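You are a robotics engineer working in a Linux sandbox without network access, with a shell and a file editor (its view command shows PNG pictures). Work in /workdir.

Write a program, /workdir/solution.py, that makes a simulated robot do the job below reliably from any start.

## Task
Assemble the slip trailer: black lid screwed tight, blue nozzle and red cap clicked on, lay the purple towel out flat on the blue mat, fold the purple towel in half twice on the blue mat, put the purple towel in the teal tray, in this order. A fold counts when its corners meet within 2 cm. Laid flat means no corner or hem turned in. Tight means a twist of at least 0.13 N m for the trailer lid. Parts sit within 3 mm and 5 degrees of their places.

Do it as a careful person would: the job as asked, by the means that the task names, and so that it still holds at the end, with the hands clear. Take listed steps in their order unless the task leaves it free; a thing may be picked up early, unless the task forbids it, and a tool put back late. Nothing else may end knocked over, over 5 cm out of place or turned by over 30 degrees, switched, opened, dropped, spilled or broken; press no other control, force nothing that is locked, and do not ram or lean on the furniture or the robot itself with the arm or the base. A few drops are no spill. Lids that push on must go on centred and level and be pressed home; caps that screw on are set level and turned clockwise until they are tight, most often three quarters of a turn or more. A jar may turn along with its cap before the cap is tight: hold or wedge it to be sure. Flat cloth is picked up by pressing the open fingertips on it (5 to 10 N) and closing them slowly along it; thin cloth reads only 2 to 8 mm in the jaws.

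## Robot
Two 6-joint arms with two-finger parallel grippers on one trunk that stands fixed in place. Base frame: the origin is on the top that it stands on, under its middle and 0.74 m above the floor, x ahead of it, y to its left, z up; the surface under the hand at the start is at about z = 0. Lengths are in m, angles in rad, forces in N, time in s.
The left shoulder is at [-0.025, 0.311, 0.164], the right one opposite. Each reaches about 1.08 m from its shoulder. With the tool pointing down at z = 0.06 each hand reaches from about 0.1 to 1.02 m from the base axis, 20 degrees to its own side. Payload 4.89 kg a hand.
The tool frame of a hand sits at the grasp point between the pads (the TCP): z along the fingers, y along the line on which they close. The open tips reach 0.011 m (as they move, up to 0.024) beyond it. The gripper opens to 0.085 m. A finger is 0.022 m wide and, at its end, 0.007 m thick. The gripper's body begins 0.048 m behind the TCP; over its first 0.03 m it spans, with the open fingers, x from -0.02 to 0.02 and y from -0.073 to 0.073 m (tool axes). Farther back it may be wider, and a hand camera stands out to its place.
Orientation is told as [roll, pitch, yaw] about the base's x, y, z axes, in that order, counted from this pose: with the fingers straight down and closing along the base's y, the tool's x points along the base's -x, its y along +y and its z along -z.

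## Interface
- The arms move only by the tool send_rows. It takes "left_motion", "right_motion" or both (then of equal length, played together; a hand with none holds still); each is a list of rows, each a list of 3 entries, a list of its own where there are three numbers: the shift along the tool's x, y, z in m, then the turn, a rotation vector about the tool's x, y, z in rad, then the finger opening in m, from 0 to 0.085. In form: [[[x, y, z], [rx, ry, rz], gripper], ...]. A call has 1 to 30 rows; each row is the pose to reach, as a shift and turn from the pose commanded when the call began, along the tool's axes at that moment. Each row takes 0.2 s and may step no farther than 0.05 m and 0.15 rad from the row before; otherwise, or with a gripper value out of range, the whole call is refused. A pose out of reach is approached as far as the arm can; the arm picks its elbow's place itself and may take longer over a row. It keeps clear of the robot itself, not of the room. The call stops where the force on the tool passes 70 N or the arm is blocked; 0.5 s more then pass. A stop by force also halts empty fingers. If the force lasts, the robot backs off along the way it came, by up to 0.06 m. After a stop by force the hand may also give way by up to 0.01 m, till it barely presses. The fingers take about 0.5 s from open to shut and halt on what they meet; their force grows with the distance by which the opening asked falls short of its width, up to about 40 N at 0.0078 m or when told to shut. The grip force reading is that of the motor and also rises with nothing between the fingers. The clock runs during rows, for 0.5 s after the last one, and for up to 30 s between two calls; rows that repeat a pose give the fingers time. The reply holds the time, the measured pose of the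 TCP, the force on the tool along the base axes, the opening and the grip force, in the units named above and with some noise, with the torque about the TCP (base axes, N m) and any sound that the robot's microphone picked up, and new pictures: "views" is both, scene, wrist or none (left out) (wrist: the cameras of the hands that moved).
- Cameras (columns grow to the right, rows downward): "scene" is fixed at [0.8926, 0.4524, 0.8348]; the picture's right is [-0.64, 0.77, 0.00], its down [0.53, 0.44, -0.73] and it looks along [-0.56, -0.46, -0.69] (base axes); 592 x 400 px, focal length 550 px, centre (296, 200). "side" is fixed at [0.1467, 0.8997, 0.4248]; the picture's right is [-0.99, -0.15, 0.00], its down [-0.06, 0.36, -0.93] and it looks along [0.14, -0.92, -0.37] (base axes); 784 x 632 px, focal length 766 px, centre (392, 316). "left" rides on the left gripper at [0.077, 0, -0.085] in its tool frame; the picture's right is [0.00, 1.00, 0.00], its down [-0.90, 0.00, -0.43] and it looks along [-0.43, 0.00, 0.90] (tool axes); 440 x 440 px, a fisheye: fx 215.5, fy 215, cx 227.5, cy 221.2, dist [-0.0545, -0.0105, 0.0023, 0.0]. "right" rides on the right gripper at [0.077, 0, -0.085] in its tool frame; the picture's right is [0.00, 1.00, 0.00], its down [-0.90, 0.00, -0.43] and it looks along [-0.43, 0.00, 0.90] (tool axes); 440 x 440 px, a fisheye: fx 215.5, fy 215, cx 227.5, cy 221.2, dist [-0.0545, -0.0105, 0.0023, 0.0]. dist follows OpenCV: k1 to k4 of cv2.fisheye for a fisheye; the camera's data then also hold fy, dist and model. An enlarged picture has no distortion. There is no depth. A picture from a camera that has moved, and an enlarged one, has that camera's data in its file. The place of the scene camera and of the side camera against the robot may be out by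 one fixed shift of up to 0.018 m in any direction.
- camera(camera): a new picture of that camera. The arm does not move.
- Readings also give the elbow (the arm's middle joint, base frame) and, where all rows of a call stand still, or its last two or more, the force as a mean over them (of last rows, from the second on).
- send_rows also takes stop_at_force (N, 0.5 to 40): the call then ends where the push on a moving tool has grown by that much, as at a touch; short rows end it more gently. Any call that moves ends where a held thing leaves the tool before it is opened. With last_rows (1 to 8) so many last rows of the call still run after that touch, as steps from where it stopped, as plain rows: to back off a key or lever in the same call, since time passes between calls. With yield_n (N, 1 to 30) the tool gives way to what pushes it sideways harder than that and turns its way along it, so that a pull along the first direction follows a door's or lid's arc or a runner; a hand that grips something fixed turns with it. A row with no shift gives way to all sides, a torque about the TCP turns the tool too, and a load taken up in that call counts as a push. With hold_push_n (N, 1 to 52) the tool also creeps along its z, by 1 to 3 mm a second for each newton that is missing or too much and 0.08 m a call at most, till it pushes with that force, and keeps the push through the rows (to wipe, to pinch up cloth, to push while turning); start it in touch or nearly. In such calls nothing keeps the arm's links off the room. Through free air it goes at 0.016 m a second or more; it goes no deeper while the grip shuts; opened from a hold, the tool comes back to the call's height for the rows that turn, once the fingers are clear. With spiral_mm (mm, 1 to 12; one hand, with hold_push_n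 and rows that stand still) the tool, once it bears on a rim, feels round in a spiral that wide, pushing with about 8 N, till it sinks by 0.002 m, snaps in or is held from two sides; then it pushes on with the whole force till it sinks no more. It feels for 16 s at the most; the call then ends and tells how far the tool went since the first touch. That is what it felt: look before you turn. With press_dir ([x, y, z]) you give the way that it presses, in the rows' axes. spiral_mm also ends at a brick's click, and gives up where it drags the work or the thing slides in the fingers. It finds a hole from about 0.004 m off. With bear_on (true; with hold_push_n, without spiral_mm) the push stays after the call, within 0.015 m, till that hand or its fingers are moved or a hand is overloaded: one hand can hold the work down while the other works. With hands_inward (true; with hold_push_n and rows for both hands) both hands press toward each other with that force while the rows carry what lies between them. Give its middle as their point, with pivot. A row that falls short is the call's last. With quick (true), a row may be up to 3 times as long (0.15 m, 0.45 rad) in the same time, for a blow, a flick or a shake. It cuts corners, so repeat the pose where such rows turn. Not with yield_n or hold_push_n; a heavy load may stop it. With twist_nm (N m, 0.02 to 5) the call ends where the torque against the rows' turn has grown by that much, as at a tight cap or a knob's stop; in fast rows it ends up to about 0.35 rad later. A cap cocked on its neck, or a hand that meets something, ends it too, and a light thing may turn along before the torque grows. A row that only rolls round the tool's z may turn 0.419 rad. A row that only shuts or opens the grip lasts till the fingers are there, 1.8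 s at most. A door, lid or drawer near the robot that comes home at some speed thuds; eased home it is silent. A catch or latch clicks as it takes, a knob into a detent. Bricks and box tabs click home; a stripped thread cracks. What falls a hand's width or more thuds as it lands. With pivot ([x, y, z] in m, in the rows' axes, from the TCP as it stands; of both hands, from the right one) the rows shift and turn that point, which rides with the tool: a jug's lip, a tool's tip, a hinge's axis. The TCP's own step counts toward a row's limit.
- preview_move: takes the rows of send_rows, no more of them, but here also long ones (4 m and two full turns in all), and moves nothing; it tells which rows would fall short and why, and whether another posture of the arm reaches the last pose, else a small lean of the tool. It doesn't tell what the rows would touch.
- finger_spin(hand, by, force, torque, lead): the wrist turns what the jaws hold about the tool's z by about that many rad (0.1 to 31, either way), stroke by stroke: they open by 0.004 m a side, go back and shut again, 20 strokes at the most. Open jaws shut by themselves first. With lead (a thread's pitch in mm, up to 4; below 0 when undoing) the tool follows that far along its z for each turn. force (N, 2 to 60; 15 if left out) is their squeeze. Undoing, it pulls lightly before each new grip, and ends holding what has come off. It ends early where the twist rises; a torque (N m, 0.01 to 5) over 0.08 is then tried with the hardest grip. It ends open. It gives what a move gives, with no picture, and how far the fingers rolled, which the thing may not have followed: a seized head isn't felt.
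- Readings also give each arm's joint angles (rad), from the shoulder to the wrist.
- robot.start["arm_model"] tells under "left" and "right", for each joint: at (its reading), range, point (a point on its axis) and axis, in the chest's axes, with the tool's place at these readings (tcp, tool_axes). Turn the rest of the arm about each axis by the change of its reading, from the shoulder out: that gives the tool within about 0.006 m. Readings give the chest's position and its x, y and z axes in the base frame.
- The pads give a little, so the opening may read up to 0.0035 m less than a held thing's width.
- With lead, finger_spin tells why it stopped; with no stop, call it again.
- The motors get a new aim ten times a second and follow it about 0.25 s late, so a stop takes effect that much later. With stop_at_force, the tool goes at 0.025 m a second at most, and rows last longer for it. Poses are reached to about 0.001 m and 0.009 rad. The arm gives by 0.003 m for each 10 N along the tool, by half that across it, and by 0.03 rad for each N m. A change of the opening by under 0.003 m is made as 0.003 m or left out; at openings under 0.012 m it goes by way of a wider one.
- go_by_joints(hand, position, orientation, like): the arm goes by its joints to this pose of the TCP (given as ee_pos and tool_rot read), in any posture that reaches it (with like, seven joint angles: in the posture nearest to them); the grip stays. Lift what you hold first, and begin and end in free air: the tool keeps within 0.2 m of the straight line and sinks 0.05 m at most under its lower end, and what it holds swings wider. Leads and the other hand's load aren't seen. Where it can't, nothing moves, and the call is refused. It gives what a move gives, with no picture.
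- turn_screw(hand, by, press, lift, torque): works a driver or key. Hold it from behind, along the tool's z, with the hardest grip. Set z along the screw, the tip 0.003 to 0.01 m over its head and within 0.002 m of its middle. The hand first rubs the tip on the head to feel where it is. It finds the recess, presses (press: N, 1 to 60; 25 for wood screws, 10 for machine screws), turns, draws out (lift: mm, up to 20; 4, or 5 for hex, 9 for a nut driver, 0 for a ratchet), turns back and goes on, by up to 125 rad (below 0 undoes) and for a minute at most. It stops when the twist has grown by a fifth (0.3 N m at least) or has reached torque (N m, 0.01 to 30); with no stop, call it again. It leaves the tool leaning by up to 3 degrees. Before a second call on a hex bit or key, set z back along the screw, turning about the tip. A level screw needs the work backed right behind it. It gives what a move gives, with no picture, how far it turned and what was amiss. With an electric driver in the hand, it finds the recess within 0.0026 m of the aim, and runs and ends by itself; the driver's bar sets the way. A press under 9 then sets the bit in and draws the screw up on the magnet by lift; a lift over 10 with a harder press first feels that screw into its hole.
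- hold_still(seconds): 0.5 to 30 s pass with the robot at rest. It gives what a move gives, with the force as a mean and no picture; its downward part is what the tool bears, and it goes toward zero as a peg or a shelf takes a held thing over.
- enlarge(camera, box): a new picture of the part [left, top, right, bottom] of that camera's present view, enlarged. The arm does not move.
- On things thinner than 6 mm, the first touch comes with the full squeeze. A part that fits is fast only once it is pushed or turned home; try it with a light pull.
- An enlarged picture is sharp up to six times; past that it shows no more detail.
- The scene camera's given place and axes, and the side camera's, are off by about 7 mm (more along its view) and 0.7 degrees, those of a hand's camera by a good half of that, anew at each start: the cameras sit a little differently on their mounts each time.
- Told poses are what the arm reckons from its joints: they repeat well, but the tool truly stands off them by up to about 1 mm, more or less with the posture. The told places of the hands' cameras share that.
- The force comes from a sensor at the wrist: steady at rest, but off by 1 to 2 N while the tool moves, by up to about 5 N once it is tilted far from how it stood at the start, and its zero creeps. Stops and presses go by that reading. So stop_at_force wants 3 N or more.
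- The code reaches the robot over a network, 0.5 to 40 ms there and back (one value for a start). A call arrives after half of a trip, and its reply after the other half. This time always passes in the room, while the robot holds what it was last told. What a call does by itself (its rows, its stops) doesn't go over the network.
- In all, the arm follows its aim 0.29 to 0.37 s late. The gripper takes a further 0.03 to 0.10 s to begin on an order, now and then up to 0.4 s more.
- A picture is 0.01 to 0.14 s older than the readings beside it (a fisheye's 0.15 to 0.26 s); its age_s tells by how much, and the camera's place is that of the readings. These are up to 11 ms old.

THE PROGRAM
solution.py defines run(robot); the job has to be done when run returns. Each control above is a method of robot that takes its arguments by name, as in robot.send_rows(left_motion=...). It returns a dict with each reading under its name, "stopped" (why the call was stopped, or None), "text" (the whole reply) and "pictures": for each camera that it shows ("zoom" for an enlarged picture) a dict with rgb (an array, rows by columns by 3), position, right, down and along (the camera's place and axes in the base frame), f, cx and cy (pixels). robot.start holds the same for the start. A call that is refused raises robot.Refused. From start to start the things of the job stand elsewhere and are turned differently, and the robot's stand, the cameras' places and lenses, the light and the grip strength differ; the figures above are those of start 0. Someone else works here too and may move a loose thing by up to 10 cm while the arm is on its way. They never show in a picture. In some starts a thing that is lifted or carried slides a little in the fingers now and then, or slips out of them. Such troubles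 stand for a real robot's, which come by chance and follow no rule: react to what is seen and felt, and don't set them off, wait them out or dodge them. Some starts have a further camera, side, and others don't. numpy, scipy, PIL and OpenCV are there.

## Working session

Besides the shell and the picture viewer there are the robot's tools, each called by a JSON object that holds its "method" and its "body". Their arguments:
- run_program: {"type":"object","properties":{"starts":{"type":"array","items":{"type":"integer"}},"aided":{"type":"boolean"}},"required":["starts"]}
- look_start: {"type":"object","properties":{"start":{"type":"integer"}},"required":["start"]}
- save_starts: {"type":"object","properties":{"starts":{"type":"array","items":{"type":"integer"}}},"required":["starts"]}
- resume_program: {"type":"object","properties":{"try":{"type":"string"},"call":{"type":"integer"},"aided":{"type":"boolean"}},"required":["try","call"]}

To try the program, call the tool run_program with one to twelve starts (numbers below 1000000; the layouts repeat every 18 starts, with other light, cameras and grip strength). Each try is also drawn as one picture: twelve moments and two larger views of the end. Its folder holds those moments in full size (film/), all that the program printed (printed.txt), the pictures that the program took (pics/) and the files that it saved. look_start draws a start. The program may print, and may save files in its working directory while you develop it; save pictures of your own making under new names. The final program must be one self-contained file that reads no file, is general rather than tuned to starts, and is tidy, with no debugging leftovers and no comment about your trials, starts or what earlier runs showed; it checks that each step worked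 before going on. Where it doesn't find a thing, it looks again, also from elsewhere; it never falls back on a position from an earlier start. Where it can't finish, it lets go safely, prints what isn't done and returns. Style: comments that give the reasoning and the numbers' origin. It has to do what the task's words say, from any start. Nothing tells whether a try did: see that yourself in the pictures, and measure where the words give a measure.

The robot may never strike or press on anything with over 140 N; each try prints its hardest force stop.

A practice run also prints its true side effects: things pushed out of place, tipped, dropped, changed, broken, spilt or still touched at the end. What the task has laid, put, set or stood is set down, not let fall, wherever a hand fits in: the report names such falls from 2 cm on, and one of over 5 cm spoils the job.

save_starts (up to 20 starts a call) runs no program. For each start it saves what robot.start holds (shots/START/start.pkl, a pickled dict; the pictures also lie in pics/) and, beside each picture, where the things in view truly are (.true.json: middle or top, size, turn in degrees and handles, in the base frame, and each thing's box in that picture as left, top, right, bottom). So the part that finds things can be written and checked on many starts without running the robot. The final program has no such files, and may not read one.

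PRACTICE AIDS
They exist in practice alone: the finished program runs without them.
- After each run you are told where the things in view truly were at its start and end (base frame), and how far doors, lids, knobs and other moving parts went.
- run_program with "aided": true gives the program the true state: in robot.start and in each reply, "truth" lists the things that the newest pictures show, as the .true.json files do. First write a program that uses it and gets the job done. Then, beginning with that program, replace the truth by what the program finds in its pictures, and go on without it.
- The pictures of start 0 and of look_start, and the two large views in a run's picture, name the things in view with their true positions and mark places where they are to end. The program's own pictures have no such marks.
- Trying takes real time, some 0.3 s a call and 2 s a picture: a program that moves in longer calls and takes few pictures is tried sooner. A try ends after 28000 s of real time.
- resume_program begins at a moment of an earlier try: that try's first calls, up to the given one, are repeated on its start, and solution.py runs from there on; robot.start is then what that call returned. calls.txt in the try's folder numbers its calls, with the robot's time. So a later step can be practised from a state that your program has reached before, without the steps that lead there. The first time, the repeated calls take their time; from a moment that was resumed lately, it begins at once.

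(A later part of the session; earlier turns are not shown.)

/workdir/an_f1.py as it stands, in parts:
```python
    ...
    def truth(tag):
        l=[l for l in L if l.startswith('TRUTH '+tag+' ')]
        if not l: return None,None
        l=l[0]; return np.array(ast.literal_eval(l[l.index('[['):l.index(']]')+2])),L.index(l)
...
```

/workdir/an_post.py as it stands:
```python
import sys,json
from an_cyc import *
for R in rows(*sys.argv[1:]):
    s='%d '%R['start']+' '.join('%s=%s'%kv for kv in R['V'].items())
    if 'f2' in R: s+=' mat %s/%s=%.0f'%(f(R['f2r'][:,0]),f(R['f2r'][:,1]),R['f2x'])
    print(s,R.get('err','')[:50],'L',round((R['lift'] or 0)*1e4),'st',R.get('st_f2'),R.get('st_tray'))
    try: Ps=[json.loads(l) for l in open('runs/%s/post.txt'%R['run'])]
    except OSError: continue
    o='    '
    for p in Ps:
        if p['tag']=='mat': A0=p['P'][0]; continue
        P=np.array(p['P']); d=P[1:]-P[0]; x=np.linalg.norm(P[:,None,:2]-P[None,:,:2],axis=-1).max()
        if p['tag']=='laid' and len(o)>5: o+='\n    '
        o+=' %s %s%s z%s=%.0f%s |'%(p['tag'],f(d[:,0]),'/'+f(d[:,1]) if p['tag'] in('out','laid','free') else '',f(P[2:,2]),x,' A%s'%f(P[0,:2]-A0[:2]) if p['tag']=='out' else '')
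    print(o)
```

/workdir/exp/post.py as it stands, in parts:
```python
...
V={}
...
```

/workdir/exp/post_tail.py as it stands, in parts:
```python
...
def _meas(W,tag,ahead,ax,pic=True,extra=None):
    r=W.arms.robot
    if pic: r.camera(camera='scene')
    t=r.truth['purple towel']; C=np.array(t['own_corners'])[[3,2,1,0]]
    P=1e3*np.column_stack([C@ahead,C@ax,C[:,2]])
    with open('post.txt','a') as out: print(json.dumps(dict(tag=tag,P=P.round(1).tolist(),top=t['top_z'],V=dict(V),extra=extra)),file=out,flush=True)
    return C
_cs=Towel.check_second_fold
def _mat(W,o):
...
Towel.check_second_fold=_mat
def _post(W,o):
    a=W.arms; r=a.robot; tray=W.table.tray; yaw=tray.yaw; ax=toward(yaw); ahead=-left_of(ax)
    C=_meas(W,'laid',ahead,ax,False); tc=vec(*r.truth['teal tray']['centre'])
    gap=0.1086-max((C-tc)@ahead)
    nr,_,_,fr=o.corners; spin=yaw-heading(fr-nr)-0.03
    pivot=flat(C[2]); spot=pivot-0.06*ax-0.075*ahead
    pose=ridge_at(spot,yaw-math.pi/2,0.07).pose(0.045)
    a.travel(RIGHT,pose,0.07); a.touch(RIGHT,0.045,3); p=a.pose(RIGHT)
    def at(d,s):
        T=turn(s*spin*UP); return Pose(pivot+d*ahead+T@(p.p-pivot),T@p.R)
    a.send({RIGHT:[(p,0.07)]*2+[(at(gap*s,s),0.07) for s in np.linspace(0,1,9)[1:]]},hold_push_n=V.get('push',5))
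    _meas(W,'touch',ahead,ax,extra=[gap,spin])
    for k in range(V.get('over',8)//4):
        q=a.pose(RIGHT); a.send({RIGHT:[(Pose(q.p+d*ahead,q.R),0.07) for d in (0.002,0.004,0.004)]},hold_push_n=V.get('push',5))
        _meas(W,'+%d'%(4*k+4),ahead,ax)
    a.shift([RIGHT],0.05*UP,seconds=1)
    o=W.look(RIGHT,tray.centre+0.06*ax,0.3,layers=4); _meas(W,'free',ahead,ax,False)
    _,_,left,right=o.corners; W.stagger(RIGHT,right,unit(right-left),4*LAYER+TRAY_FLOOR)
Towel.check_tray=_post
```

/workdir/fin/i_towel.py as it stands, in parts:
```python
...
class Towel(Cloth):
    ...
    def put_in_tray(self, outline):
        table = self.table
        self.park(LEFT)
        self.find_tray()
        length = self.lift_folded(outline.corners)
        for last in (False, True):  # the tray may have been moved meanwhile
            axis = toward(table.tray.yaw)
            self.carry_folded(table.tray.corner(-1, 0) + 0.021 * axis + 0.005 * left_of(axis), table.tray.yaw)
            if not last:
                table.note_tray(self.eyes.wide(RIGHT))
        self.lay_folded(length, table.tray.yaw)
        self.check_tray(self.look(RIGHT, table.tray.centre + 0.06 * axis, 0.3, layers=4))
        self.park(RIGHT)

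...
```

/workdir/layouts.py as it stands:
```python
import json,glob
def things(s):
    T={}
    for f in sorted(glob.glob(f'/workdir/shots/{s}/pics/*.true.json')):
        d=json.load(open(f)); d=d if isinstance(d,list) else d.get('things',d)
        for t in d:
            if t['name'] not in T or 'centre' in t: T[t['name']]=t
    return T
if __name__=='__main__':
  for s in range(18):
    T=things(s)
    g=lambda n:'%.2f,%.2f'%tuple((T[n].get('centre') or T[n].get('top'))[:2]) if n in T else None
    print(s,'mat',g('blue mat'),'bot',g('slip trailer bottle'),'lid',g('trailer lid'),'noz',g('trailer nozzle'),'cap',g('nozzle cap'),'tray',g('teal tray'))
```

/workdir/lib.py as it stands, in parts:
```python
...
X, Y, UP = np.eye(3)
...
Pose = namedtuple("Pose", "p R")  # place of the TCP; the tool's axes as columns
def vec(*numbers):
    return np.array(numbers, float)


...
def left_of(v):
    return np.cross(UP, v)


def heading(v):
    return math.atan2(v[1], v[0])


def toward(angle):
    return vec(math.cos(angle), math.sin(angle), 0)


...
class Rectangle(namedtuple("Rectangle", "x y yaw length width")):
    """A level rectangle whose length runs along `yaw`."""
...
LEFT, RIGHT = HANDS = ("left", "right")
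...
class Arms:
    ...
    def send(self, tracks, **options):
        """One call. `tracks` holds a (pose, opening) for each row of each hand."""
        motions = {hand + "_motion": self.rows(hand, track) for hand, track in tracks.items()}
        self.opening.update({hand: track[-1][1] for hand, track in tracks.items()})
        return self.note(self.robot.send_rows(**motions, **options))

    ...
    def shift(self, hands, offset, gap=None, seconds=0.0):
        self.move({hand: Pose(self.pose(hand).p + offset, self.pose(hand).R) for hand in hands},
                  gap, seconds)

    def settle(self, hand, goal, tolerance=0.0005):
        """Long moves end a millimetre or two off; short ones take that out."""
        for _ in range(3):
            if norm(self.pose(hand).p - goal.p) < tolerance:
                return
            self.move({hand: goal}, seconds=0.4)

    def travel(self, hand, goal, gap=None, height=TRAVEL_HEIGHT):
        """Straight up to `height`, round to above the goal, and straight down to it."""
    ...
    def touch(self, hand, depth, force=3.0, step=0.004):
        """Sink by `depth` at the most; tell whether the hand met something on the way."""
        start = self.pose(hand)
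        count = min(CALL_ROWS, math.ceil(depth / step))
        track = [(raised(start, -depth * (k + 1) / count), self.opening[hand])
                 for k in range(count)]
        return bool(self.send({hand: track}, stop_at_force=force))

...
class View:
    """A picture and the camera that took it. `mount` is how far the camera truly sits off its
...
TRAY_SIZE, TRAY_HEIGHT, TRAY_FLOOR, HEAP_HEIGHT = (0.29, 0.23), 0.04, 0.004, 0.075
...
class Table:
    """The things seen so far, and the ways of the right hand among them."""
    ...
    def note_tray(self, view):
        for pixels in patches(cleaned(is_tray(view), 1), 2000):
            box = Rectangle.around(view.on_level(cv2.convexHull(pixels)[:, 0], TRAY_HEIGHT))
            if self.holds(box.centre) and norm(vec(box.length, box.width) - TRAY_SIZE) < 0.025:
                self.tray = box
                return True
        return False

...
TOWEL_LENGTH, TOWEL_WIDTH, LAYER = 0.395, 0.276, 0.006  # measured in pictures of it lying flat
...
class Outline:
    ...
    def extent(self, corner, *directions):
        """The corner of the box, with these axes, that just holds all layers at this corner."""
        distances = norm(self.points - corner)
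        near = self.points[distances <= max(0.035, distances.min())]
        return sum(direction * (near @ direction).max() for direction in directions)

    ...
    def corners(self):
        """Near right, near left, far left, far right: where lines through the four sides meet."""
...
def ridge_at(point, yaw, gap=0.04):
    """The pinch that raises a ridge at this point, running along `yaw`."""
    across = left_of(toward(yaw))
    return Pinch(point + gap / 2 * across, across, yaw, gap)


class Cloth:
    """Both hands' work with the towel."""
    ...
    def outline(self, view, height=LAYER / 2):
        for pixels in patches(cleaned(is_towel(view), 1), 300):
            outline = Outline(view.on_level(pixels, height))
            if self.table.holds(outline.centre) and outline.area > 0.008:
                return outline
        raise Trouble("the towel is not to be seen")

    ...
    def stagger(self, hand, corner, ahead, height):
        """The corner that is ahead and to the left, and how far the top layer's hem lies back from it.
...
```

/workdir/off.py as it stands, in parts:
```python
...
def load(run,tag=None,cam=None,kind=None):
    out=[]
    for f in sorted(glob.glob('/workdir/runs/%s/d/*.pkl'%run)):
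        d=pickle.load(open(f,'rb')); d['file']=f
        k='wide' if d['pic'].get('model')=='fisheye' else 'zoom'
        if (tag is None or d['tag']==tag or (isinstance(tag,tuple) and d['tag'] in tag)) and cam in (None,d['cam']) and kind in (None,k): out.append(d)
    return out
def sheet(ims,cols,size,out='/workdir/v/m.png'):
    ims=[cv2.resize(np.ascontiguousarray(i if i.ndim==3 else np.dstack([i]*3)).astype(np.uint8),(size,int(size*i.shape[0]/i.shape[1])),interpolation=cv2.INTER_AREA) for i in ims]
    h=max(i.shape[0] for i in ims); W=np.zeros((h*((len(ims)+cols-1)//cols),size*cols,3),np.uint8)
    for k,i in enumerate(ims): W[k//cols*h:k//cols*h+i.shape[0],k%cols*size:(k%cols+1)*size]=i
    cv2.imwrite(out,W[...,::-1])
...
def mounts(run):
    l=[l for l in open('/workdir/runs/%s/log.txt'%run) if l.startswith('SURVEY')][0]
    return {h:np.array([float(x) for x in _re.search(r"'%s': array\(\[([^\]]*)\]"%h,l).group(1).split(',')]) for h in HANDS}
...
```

```bash
cd /workdir; cat fin/e_table.py; cat off.py
```

```text
# ---------------------------------------------------------------------------------------------
# What stands on the table, and how much room it leaves the hand
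# ---------------------------------------------------------------------------------------------

PARKED = {LEFT: Pose(vec(0.38, 0.55, 0.35), down()), RIGHT: Pose(vec(0.45, -0.5, 0.33), down())}
ROBOT_FEET = vec([0.02, 0, 0.05], [0.06, -0.42, 0.08], [0.06, 0.42, 0.08])  # x, y, radius
TRAY_SIZE, TRAY_HEIGHT, TRAY_FLOOR, HEAP_HEIGHT = (0.29, 0.23), 0.04, 0.004, 0.075


def hand_balls(gap):
    """Balls (x, y, z, radius) in the tool frame that cover fingers, links, body and camera.
    The first four are the fingertips."""
    tip, half = fingertip(gap), gap / 2
    balls = [(x, side * (half + 0.0035), tip - 0.004, 0.005) for x in (-0.007, 0.007) for side in (-1, 1)]
    for side in (-1, 1):
        balls += [(0, side * (half + 0.005), tip - 0.02, 0.011),
                  (0, side * (half + 0.014), tip - 0.042, 0.015),
                  (0, side * (0.047 + 0.12 * gap), -0.065, 0.019)]
    balls += [(0, 0, z, 0.038) for z in (-0.11, -0.15, -0.19)]
    return np.array(balls + [(0, 0, -0.065, 0.022), (*CAMERA_PLACE, 0.024)])


class Table:
    """The things seen so far, and the ways of the right hand among them."""

    def __init__(self, arms, eyes):
        self.arms, self.eyes = arms, eyes
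        self.mat = self.tray = None
        self.heap = np.zeros((0, 3))  # points on the towel's outline
        self.parts = {}  # shape -> Part, for those that stand or lie on the table
        self.trailer_top = BOTTLE.length

    @property
    def towel_origin(self):
        """The mat's middle, or as near it as leaves the left hand room in front of its base."""
        return vec(max(self.mat.x, 0.4), min(self.mat.y, 0.145), 0)

    def holds(self, point):
        """Whether a point is in the working area: the mat, and the table to its right."""
        return (0 < point[0] < self.mat.corner(1, 0)[0] + 0.1
                and -0.72 < point[1] < self.mat.corner(0, 1)[1] + 0.02
                and (norm(ROBOT_FEET[:, :2] - point[:2]) > ROBOT_FEET[:, 2] + 0.02).all())

    def floor_at(self, point):
        return TRAY_FLOOR if self.tray and self.tray.outside(point) < 0 else 0.0

    def obstacles(self, without=None):
        """Upright cylinders (x, y, radius, top). Two huge ones stand for the crowded bench
        beyond the mat and for the laundry to its left."""
        far = 50.0
        found = [(x, y, radius, 0.1 if y else 1.0) for x, y, radius in ROBOT_FEET]
        found += [(self.mat.corner(1, 0)[0] + 0.1 + far, 0, far, 0.2),
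                  (0.4, self.mat.corner(0, 1)[1] + 0.03 + far, far, 0.12)]
        found += [(x, y, 0.02, HEAP_HEIGHT) for x, y, _ in self.heap]
        if self.tray:
            found += [(*self.tray.corner(*side)[:2], 0.004, TRAY_HEIGHT)
                      for s in np.linspace(-1, 1, 30) for side in ((s, 1), (s, -1), (1, s), (-1, s))]
        for shape, part in self.parts.items():
            if shape is without:
                continue
            x, y, z = part.centre
            if shape is BOTTLE:
                found += [(x, y, 0.027, 0.066), (x, y, 0.018, 0.088), (x, y, 0.009, self.trailer_top)]
            else:
                found += [(x, y, max(shape.radius, shape.length / 2), z + shape.length / 2)]
        return np.array(found)

    @staticmethod
    def room(pose, gap, obstacles, hand=RIGHT):
        """The least distance of a hand and its wrist from anything; below zero if the pose
        collides, or if the arm would be folded, stretched or twisted to near its limits."""
        joints = arm_joints(hand, pose)
        if (joints is None or not 0.45 < joints[2] < 2.72 or math.sin(joints[4]) < 0.45
                or abs(joints[5]) > ROLL_RANGE):
            return -1.0
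        balls = hand_balls(gap)
        middles = np.vstack([pose.p + balls[:, :3] @ pose.R.T, arm_shape(hand, joints)[1]])
        radii = np.append(balls[:, 3], [0.065] * 3)
        beside = norm(middles[:, None, :2] - obstacles[:, :2]) - obstacles[:, 2]
        above = middles[:, None, 2] - obstacles[:, 3]
        nearest = np.hypot(np.maximum(beside, 0), np.maximum(above, 0)).min(axis=1)
        # The table cannot have been moved, so only the wrist keeps its distance from it.
        return min((nearest - radii).min(), (middles[-3:, 2] - radii[-3:]).min(),
                   (middles[4:, 2] - radii[4:]).min() + 0.02)

    def go(self, poses, gap=None, without=None, deeper=0.0):
        """Take the right hand to the first of these poses that it can get to, and return that.

        It goes as low as is safe, so that a part which slips out of the fingers falls little."""
        obstacles = self.obstacles(without)
        for goal in itertools.islice(poses, 12):
            heights = []
            for height in (0.07, 0.12, 0.16, 0.2, 0.28):
                way = round_the_base(RIGHT, at_least(self.arms.pose(RIGHT), height), at_least(goal, height))
                if all(self.room(way(s), gap or 0.04, obstacles) > 0.02 for s in np.linspace(0, 1, 25)):
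                    heights.append(height)
            for height in sorted({*heights[:1], *heights[-1:]}) or [0.28]:
                if self.arms.reaches(RIGHT, goal, height, deeper):
                    self.arms.travel(RIGHT, goal, gap, height)
                    return goal
        raise OutOfReach("the right hand finds no way there")

    def joint_travel(self, pose):
        now, then = arm_joints(RIGHT, self.arms.pose(RIGHT)), arm_joints(RIGHT, pose)
        return 0.0 if now is None else abs(then - now).max()

    def look_down(self, point, height=0.14, yaws=None, slant=0.0, gap=None):
        """Bring the right camera above `point`, or `slant` short of it, or as near as it can go."""
        outward, obstacles = unit(flat(point - SHOULDER)), self.obstacles()
        place = CAMERA_PLACE + CAMERA_AXES @ self.eyes.mount[RIGHT][:3]
        options = []
        for yaw, aside, lift in itertools.product(yaws or np.radians(np.arange(0, 360, 20)),
                                                  (0, 0.04, 0.08, 0.12), (0, 0.05)):
            camera = flat(point) - slant * toward(yaw) + aside * outward
            pose = Pose(camera - flat(down(yaw) @ place) + (height + lift) * UP, down(yaw))
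            if self.room(pose, gap or self.arms.opening[RIGHT], obstacles) > 0.012:
                options.append((60 * aside + 10 * lift + 0.3 * self.joint_travel(pose), pose))
        return self.go(best_first(options), gap)

    # -- finding things --

    def find_mat(self, hand):
        """Look at the table from high up, from another place each time, till the mat is seen."""
        for x, y in ((0.47, 0.1), (0.55, 0.2), (0.4, 0.0)):
            self.arms.travel(hand, Pose(vec(x, y, 0.36), down()), OPEN)
            view = self.eyes.wide(hand)
            for pixels in patches(cleaned(is_mat(view), 2), 5000)[:1]:
                box = Rectangle.around(view.on_level(pixels))
                if 0.3 < box.width and box.length < 0.8:
                    if abs(box.yaw) > math.pi / 4:  # its first side is to be the one along x
                        box = Rectangle(box.x, box.y, box.yaw % math.pi - math.pi / 2, box.width, box.length)
                    self.mat = box
                    return view
        raise Trouble("the blue mat is not to be seen")

    def calibrate(self, hand, views):
        mount, mat, miss = calibrate(views, self.mat)
        if miss > 0.5:
            raise Trouble(f"the {hand} camera's views of the mat do not agree")
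        self.eyes.mount[hand], self.mat = mount, mat

    def note_tray(self, view):
        for pixels in patches(cleaned(is_tray(view), 1), 2000):
            box = Rectangle.around(view.on_level(cv2.convexHull(pixels)[:, 0], TRAY_HEIGHT))
            if self.holds(box.centre) and norm(vec(box.length, box.width) - TRAY_SIZE) < 0.025:
                self.tray = box
                return True
        return False

    def note_heap(self, view):
        for pixels in patches(cleaned(is_towel(view), 1), 1000):
            points = view.on_level(thinned(pixels, 30), 0.02)
            if self.holds(points.mean(axis=0)):
                self.heap = np.vstack([points, (points + points.mean(axis=0)) / 2])
                return

    def sightings(self, view, shape):
        """Where this view shows something of the shape's colour and size."""
        boxes = [box for _, box in outlines(view, shape, self.mat, shape.length / 3 if shape is not BOTTLE else 0.045)]
        bottle = self.parts.get(BOTTLE) if shape is not BOTTLE else None
        return [box.centre for box in boxes if self.holds(box.centre) and view.looks_down_on(box.centre)
                and not (bottle and bottle.outside(view, view.project(box.centre + shape.length / 3 * UP)[None])[0] < 0)]

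    def note_things(self, view):
        """Note what a wide view shows to have been moved, which is by 0.1 m at the most."""
        self.note_tray(view)
        for shape, part in self.parts.items():
            places = [place for place in self.sightings(view, shape) if norm(flat(place - part.centre)) < 0.13]
            if len(places) == 1 and norm(flat(places[0] - part.centre)) > 0.015:
                self.parts[shape] = shape.standing(*places[0][:2])

    def search_views(self):
        """Views that between them cover the working area, the strip beside the mat first."""
        side = self.mat.corner(0, -1)[1]
        for x, y, yaw in ((0.42, side - 0.08, 0.0), (0.55, side - 0.12, 1.3), (0.36, side, -1.3),
                          (0.5, self.mat.y, 0.0), (0.5, -0.55, 0.0), (0.3, self.mat.y, 1.3)):
            try:
                self.go([Pose(vec(x, y, 0.3), down(yaw))], OPEN if self.arms.gap(RIGHT) < 0.005 else None)
            except OutOfReach:
                continue
            yield self.eyes.wide(RIGHT)

    def places(self, shape):
        """Where a part may be: where it was last seen, then wherever a search turns it up."""
        if shape in self.parts:
            yield flat(self.parts[shape].centre)
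        for view in self.search_views():
            self.note_things(view)
            yield from self.sightings(view, shape)


def best_first(options):
    return [pose for _, pose in sorted(options, key=lambda option: option[0])]


# offline helpers
import sys,glob,pickle
sys.path.insert(0,'/workdir')
from lib import *
def load(run,tag=None,cam=None,kind=None):
    out=[]
    for f in sorted(glob.glob('/workdir/runs/%s/d/*.pkl'%run)):
        d=pickle.load(open(f,'rb')); d['file']=f
        k='wide' if d['pic'].get('model')=='fisheye' else 'zoom'
        if (tag is None or d['tag']==tag or (isinstance(tag,tuple) and d['tag'] in tag)) and cam in (None,d['cam']) and kind in (None,k): out.append(d)
    return out
def sheet(ims,cols,size,out='/workdir/v/m.png'):
    ims=[cv2.resize(np.ascontiguousarray(i if i.ndim==3 else np.dstack([i]*3)).astype(np.uint8),(size,int(size*i.shape[0]/i.shape[1])),interpolation=cv2.INTER_AREA) for i in ims]
    h=max(i.shape[0] for i in ims); W=np.zeros((h*((len(ims)+cols-1)//cols),size*cols,3),np.uint8)
    for k,i in enumerate(ims): W[k//cols*h:k//cols*h+i.shape[0],k%cols*size:(k%cols+1)*size]=i
    cv2.imwrite(out,W[...,::-1])
RUNS=['040_start%d'%s for s in (0,4,6,15,19,21,29,32)]
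from layouts import things
def world(s):
    class R: start=pickle.load(open('/workdir/shots/%d/start.pkl'%s,'rb'))
    tr=things(s); g=lambda n: vec(*(tr[n].get('centre') or tr[n]['top']))
    T=Table(Arms(R),None); m=g('blue mat') if 'blue mat' in tr else g('purple towel')+vec(.12,-.047,0)
    T.mat=Rectangle(m[0],m[1],0,.48,.55); T.tray=Rectangle(*g('teal tray')[:2],math.radians(tr['teal tray']['yaw']),.29,.23)
    return T,g
import re as _re
def mounts(run):
    l=[l for l in open('/workdir/runs/%s/log.txt'%run) if l.startswith('SURVEY')][0]
    return {h:np.array([float(x) for x in _re.search(r"'%s': array\(\[([^\]]*)\]"%h,l).group(1).split(',')]) for h in HANDS}
def pic(run,n): return pickle.load(open('/workdir/runs/%s/d/%03d.pkl'%(run,n),'rb'))
def view(run,n):
    d=pic(run,n); return View(d['pic'],mounts(run)[d['cam']])
def rect(v,c,half,px=1000,h=0.006,yaw=0):
    n=int(2*half*px); a=(np.arange(n)-n/2)/px
    P=flat(c)+h*UP+(-a[:,None,None])*toward(yaw)+(-a[None,:,None])*left_of(toward(yaw))
    uv=v.project(P).astype(np.float32)
    return cv2.remap(v.rgb,uv[...,0],uv[...,1],cv2.INTER_CUBIC)
def stretch(im):
    g=im.astype(np.float32); lo,hi=np.percentile(g,(1,99.5)); return np.clip((g-lo)/(hi-lo)*255,0,255).astype(np.uint8)
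def scat(plots,cols=4,size=330):
    """plots: {title:[(x,y,col)]}"""
    ims=[]; C=dict(g=(0,160,0),y=(230,160,0),r=(220,0,0),b=(0,0,220))
    for t,P in plots.items():
        im=np.full((size,size,3),255,np.uint8); A=np.array([p[:2] for p in P],float); lo,hi=A.min(0),A.max(0); hi=hi+1e-9
        m=lambda x,y:(int(40+(x-lo[0])/(hi[0]-lo[0])*(size-50)),int(size-25-(y-lo[1])/(hi[1]-lo[1])*(size-50)))
        for ax in (0,1):
            st=10**np.floor(np.log10((hi-lo)[ax]/2.5)); st*=[1,2,5][int(np.searchsorted([7,14],(hi-lo)[ax]/st))]
            for v in np.arange(np.ceil(lo[ax]/st)*st,hi[ax],st):
                a,b=(m(v,lo[1]),m(v,hi[1])) if ax==0 else (m(lo[0],v),m(hi[0],v)); cv2.line(im,a,b,(220,220,220))
                cv2.putText(im,'%g'%round(v,4),(a[0]-10,size-8) if ax==0 else (2,a[1]+4),0,0.38,(0,0,0))
        for x,y,c in P: cv2.circle(im,m(x,y),2,C[c],-1)
        cv2.putText(im,t,(45,14),0,0.5,(0,0,0)); ims.append(im)
    sheet(ims,cols,size)
```

```bash
cd /workdir && cat fin/c_views.py
```

```text
# ---------------------------------------------------------------------------------------------
# Pictures
# ---------------------------------------------------------------------------------------------

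CAMERA_PLACE = vec(0.077, 0, -0.085)  # in the tool frame, as told
CAMERA_AXES = np.array([[0, 1, 0], [-0.903, 0, -0.43], [-0.43, 0, 0.903]]).T


class View:
    """A picture and the camera that took it. `mount` is how far the camera truly sits off its
    told place: a shift and a rotation vector along its own axes."""

    def __init__(self, picture, mount=np.zeros(6)):
        self.picture = picture
        self.rgb = picture["rgb"]
        axes = np.array([picture["right"], picture["down"], picture["along"]], float).T
        self.position = picture["position"] + axes @ mount[:3]
        self.axes = axes @ turn(mount[3:])
        self.focal = vec(picture["f"], picture.get("fy", picture["f"]))
        self.middle = vec(picture["cx"], picture["cy"]) - 0.5  # told from the first pixel's edge
        self.bend = picture["dist"] if picture.get("model") == "fisheye" else None

    def colours(self):
        """Red over green and blue over green, as logarithms, and the brightness. The two ratios
        hardly change with light and shadow; the 10 keeps the grain of dark pixels out of them."""
        soft = cv2.GaussianBlur(self.rgb.astype(np.float32), (0, 0), 0.8)
        red, green, blue = np.moveaxis(np.log(soft + 10), 2, 0)
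        return red - green, blue - green, soft.max(axis=2)

    def ground(self):
        """For each pixel, the place on the table that lies behind it."""
        rows, columns = np.indices(self.rgb.shape[:2])
        return self.on_level(np.stack([columns, rows], -1))

    def looks_down_on(self, point):
        """Whether it is seen from within 50 degrees of above. Beyond, the table's sheen looks white."""
        return unit(self.position - point)[2] > math.cos(math.radians(50))

    def project(self, points):
        local = (points - self.position) @ self.axes
        if self.bend is None:
            return self.middle + self.focal * local[..., :2] / np.maximum(local[..., 2:], 1e-6)
        radius = norm(local[..., :2]) + 1e-12
        angle = np.arctan2(radius, local[..., 2])
        bent = angle * (1 + sum(k * angle ** (2 * n + 2) for n, k in enumerate(self.bend)))
        return self.middle + self.focal * local[..., :2] * (bent / radius)[..., None]

    def on_level(self, pixels, height=0.0):
        """Where the rays through these pixels meet a level plane."""
        plane = (np.asarray(pixels, float) - self.middle) / self.focal
        if self.bend is not None:
            plane = cv2.fisheye.undistortPoints(
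                plane.reshape(-1, 1, 2), np.eye(3), np.asarray(self.bend, float)).reshape(plane.shape)
        rays = np.concatenate([plane, np.ones_like(plane[..., :1])], -1) @ self.axes.T
        reach = (height - self.position[2]) / np.minimum(rays[..., 2:], -1e-3)
        return self.position + reach * rays


def grown(mask, pixels):
    return cv2.dilate(mask.astype(np.uint8), np.ones((2 * pixels + 1,) * 2, np.uint8)) > 0


def cleaned(mask, pixels=1):
    """The mask without what is thinner than 2 * pixels + 1."""
    return grown(~grown(~mask, pixels), pixels)


def crossings(score, near):
    """The places within the mask `near` where `score` passes zero, to a fraction of a pixel."""
    found = []
    for image, mask, order in ((score, near, [1, 0]), (score.T, near.T, [0, 1])):
        rows, columns = np.nonzero((image[:-1] * image[1:] < 0) & mask[:-1] & mask[1:])
        before, after = image[rows, columns], image[rows + 1, columns]
        found.append(np.column_stack([rows + before / (before - after), columns])[:, order])
    return np.concatenate(found)


def sample(image, pixels):
    """The image's values at these places."""
    columns, rows = np.moveaxis(np.round(pixels).astype(int), -1, 0)
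    return image[rows.clip(0, image.shape[0] - 1), columns.clip(0, image.shape[1] - 1)]


def thinned(points, count):
    return points[:: max(1, len(points) // count)]


def patches(mask, smallest=12):
    """The outer contours of the mask's patches, the largest first."""
    contours, _ = cv2.findContours(mask.astype(np.uint8), cv2.RETR_EXTERNAL, cv2.CHAIN_APPROX_NONE)
    contours = [c[:, 0] for c in contours if cv2.contourArea(c) >= smallest]
    return sorted(contours, key=cv2.contourArea, reverse=True)


# The two colour ratios of the things, as the hand cameras show them (red, blue):
#   table (0.1, -0.35)   mat (-0.35, 0.27)   towel (0.35, 0.5)   tray (-1.2, 0)
#   nozzle (-0.9, 0.55)   cap (1.4, -0.35)   bottle (0, -0.12)
# The limits below lie about halfway between a thing and what may be next to it.

def is_table(view):
    red, blue, light = view.colours
    return (blue < -0.2) & (abs(red - 0.1) < 0.2) & (light > 50)


def is_mat(view):
    red, blue, light = view.colours
    return (red < -0.12) & (blue > 0.12) & (blue > -0.35 * red) & (light > 50)


def is_tray(view):
    red, blue, light = view.colours
    return (red < -0.35) & (abs(blue) < -0.25 * red) & (blue < 0.2) & (light > 30)


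def is_towel(view):
    red, blue, light = view.colours
    return (red > 0.03) & (blue > 0.18) & (blue > 0.75 * red) & (light > 30)


def mat_rim(view):
    """Pixels where the mat borders on the bare table."""
    red, blue, _ = view.colours
    mat, table = cleaned(is_mat(view), 2), cleaned(is_table(view), 2)
    if not mat.any() or not table.any():
        return np.zeros((0, 2))
    tint = blue - red
    halfway = (np.median(tint[mat]) + np.median(tint[table])) / 2
    return thinned(crossings(tint - halfway, grown(mat, 3) & grown(table, 3)), 300)


def forgiving(misses, scale):
    """Misses for a least-squares fit in which those far above `scale` count for little."""
    return np.sign(misses) * scale * np.sqrt(np.log1p((misses / scale) ** 2))


def calibrate(views, mat):
    """The mount of a hand camera, and the mat, that best explain the mat's edges in all views.

    The camera sits some 4 mm and 0.4 degrees off its told place, more than the lid's thread
    forgives. That error turns with the hand and the mat does not, which tells the two apart."""
    rims = [mat_rim(view) for view in views]
    start = np.concatenate([np.zeros(6), mat, [0]])
    # How far off each may be: the mount, the mat, and the pixels by which blur moves an edge.
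    spread = vec(0.004, 0.004, 0.006, 0.007, 0.007, 0.007, 0.02, 0.02, 0.05, 0.02, 0.02, 0.5)

    def misses(values):
        parts = []
        for view, rim in zip(views, rims):
            view = View(view.picture, values[:6])
            points = view.on_level(rim)
            pixel = norm(points - view.position) ** 2 / view.position[2] / view.focal[0]
            parts.append(Rectangle(*values[6:11]).outside(points) / pixel + values[11])
        return np.concatenate(parts)

    values = start
    for scale in (8.0, 2.0, 0.6):
        values = least_squares(lambda v: np.append(forgiving(misses(v), scale), (v - start) / spread),
                               values, x_scale=spread).x
    return values[:6], Rectangle(*values[6:11]), np.median(abs(misses(values)))


class Eyes:
    """The two hand cameras. The fixed ones are too far away, and the arms hide much from them."""

    def __init__(self, arms):
        self.arms = arms
        self.mount = {hand: np.zeros(6) for hand in HANDS}

    def wide(self, hand):
        self.arms.wait()  # a picture is up to 0.26 s older than the pose that comes with it
        return View(self.arms.robot.camera(camera=hand)["pictures"][hand], self.mount[hand])

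    def close(self, hand, point, radius, wait=True):
        """An enlarged picture of what lies within `radius` of `point`."""
        if wait:
            self.arms.wait()
        pose = self.arms.pose(hand)
        right, below, along = (pose.R @ CAMERA_AXES).T
        lens = dict(self.arms.robot.start["pictures"][hand])
        lens.update(position=pose.p + pose.R @ CAMERA_PLACE, right=right, down=below, along=along)
        view = View(lens, self.mount[hand])
        size = view.rgb.shape[0]
        half = np.clip(view.focal[0] * math.atan(radius / norm(point - view.position)), 25, 110)
        u, v = np.clip(view.project(point), half, size - half)
        box = [int(round(edge)) for edge in (u - half, v - half, u + half, v + half)]
        reply = self.arms.robot.enlarge(camera=hand, box=box)
        return View(reply["pictures"]["zoom"], self.mount[hand])
```

```bash
cd /workdir && cat > /tmp/t1.py <<'EOF'
from off import *
import json
ims=[]
for d in sorted(glob.glob('runs/08[56]_start*')):
    run=d.split('/')[-1]; M=mounts(run)
    W=[x for x in load(run,'tray','right','wide')]
    W=[w for w in W if 'teal tray' in w['truth'] and vec(*w['truth']['purple towel']['centre'])[2]<0.03 and vec(*w['truth']['purple towel']['centre'])[1]<-0.3]
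    w=W[0]; v=View(w['pic'],M['right']); t=w['truth']['teal tray']
    T=Table(None,None); T.mat=Rectangle(.42,.1,0,.48,.55); ok=T.note_tray(v); C=Cloth(T); o=C.outline(v,3.5*LAYER)
    ax=toward(T.tray.yaw); ahead=-left_of(ax); K=np.array(w['truth']['purple towel']['own_corners'])
    ta=-left_of(toward(math.radians(t['yaw'])))
    true=0.1086-((K-vec(*t['centre']))@ta).max()
    cor=o.extent(o.corners[3],ahead,ax)
    est=0.115-(cor-T.tray.centre)@ahead; est2=T.tray.width/2-(cor-T.tray.centre)@ahead
    print(run,ok,np.round(1e3*vec(T.tray.length,T.tray.width),1),'dc %.1f'%(1e3*(T.tray.centre-vec(*t['centre']))@ahead),'dyaw %.1f'%(math.degrees(T.tray.yaw)-t['yaw']),'true %.1f est-true %.1f %.1f'%(1e3*true,1e3*(est-true),1e3*(est2-true)), 'edge %.1f'%math.degrees(heading(o.corners[3]-o.corners[0])-T.tray.yaw))
for s in (190,194,196,197,192,200):
    z=load('086_start%d'%s,None,'right','zoom')[-1]; ims.append(z['pic']['rgb'])
sheet(ims,3,400)
EOF
./py /tmp/t1.py
```

```text
085_start173 True [287.4 227.5] dc 1.4 dyaw 0.4 true 41.8 est-true 7.2 6.0 edge 2.6
085_start174 True [293.1 229.3] dc 0.1 dyaw 0.3 true 41.2 est-true 5.7 5.4 edge 0.1
085_start175 True [291.3 227.5] dc 0.3 dyaw -0.6 true 39.4 est-true 6.1 4.9 edge 1.2
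085_start176 True [292.5 229.4] dc 1.0 dyaw 0.3 true 41.0 est-true 4.7 4.4 edge 0.8
085_start178 True [280.9 223.7] dc 0.6 dyaw 0.4 true 40.9 est-true 5.0 1.9 edge 0.6
085_start179 True [286.7 228.1] dc -0.2 dyaw -0.1 true 38.4 est-true 6.1 5.1 edge -0.0
085_start180 True [284.3 224.2] dc -0.3 dyaw 0.5 true 38.6 est-true 6.6 3.7 edge 0.1
085_start181 True [293.8 230.5] dc -0.5 dyaw -0.4 true 40.2 est-true 3.8 4.0 edge 2.1
085_start182 True [288.3 225.5] dc -0.2 dyaw -0.7 true 39.0 est-true 6.0 3.7 edge 2.0
085_start183 True [281.4 223.4] dc -0.8 dyaw -0.1 true 40.0 est-true 6.6 3.3 edge 0.0
085_start184 True [285.4 224.8] dc -0.7 dyaw 0.2 true 41.7 est-true 5.1 2.5 edge 1.7
085_start185 True [293.7 228.2] dc 0.9 dyaw -0.4 true 38.5 est-true 7.4 6.5 edge 0.2
086_start187 True [281.9 224.2] dc -0.5 dyaw -0.3 true 38.6 est-true 9.0 6.1 edge 0.7
086_start189 True [288.  225.3] dc -1.5 dyaw -0.2 true 40.1 est-true 7.0 4.7 edge 2.9
086_start190 True [282.3 227.8] dc 0.2 dyaw 0.4 true 40.1 est-true 5.3 4.2 edge 1.2
086_start191 True [285.8 225.3] dc 0.9 dyaw 0.6 true 35.8 est-true 9.9 7.6 edge -1.0
086_start192 True [290.5 227.6] dc 1.5 dyaw 0.4 true 42.2 est-true 5.7 4.5 edge 0.8
086_start193 True [286.8 225.3] dc 0.2 dyaw -0.3 true 44.3 est-true 7.8 5.5 edge 0.2
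086_start194 True [289.1 226.5] dc 0.7 dyaw 0.3 true 36.5 est-true 6.3 4.6 edge 0.2
086_start196 True [287.8 225.1] dc -0.1 dyaw 0.0 true 38.5 est-true 7.5 5.0 edge -0.7
086_start197 True [290.7 229.3] dc -1.2 dyaw -0.3 true 42.4 est-true 5.6 5.2 edge -0.9
086_start198 True [292.9 227.9] dc -0.3 dyaw 0.1 true 39.9 est-true 6.1 5.1 edge -0.6
086_start199 True [288.  225.3] dc -0.4 dyaw -0.2 true 41.7 est-true 6.4 4.0 edge -0.3
086_start200 True [285.8 226.1] dc -0.4 dyaw -0.3 true 41.2 est-true 6.3 4.4 edge 0.4
```

View /workdir/v/m.png

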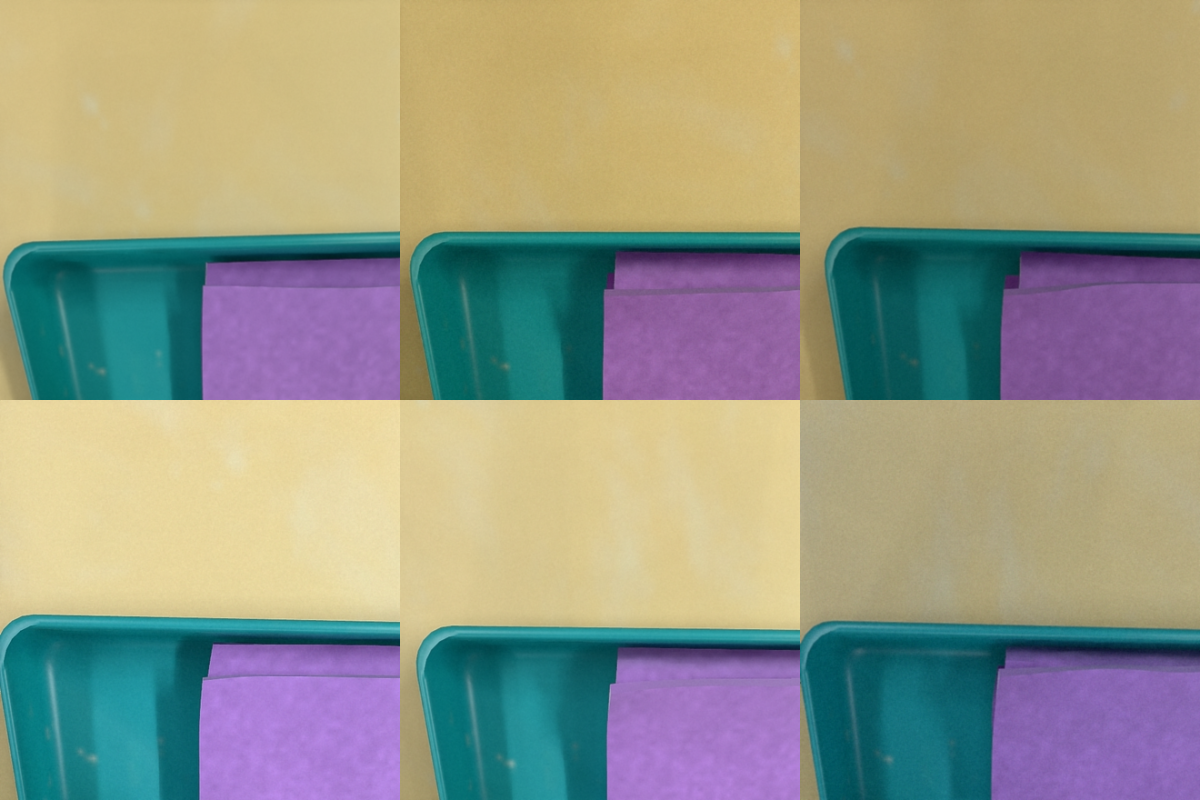

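```bash
cd /workdir && python3 - <<'EOF'
s=open('exp/post_tail.py').read()
i=s.index('_cs=Towel')
s=s[:i]+'''
def _post(W,o):
    a=W.arms; r=a.robot; tray=W.table.tray; yaw=tray.yaw; ax=toward(yaw); ahead=-left_of(ax)
    C=_meas(W,'laid',ahead,ax,False); t=r.truth['teal tray']
    true=0.1086-max((C-vec(*t['centre']))@-left_of(toward(math.radians(t['yaw']))))
    corner=o.extent(o.corners[3],ahead,ax); gap=0.1086-(corner-tray.centre)@ahead
    spot=corner-V.get('inset',0.055)*ax-V['back']*ahead
    for k,run in enumerate((gap+0.005,0.004,0.004)):
        pose=ridge_at(spot,yaw-math.pi/2,0.07).pose(0.05)
        a.travel(RIGHT,pose,0.07,height=0.07); a.settle(RIGHT,pose,0.001); a.touch(RIGHT,0.045,3); p=a.pose(RIGHT)
        n=max(2,round(run/0.005))
        a.send({RIGHT:[(p,0.07)]*2+[(Pose(p.p+run*s*ahead,p.R),0.07) for s in (*np.linspace(0,1,n+1)[1:],1)]},hold_push_n=V.get('push',5))
        spot=spot+run*ahead
        a.shift([RIGHT],0.05*UP,seconds=1)
        _meas(W,'free%d'%round(1e3*(gap-true)+5+4*k),ahead,ax)
        if k==1: W.stagger(RIGHT,corner+gap*ahead,ahead,4*LAYER+TRAY_FLOOR)
Towel.check_tray=_post
'''
open('exp/post_tail.py','w').write(s)
s=open('an_post.py').read().replace("p['tag'] in('out','laid','free')","p['tag'][:4] in('out','laid','free')")
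open('an_post.py','w').write(s)
EOF
sed -i 's/+ 0.005 \* left_of(axis), table.tray.yaw)/- 0.01 * left_of(axis), table.tray.yaw)/' fin/i_towel.py; grep -n "0.01 \* left_of" fin/i_towel.py
cat exp/full.py exp/post_tail.py > exp/post.py && ./b.sh exp/post.py "$(python3 -c "
import json
print(json.dumps([dict(towel=1,tries=1,vary=dict(back=[b],push=[p])) for b in (.028,.04,.055,.115) for p in (3,6,10)]))")"
```

```text
312:            self.carry_folded(table.tray.corner(-1, 0) + 0.021 * axis - 0.01 * left_of(axis), table.tray.yaw)
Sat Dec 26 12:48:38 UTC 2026
```

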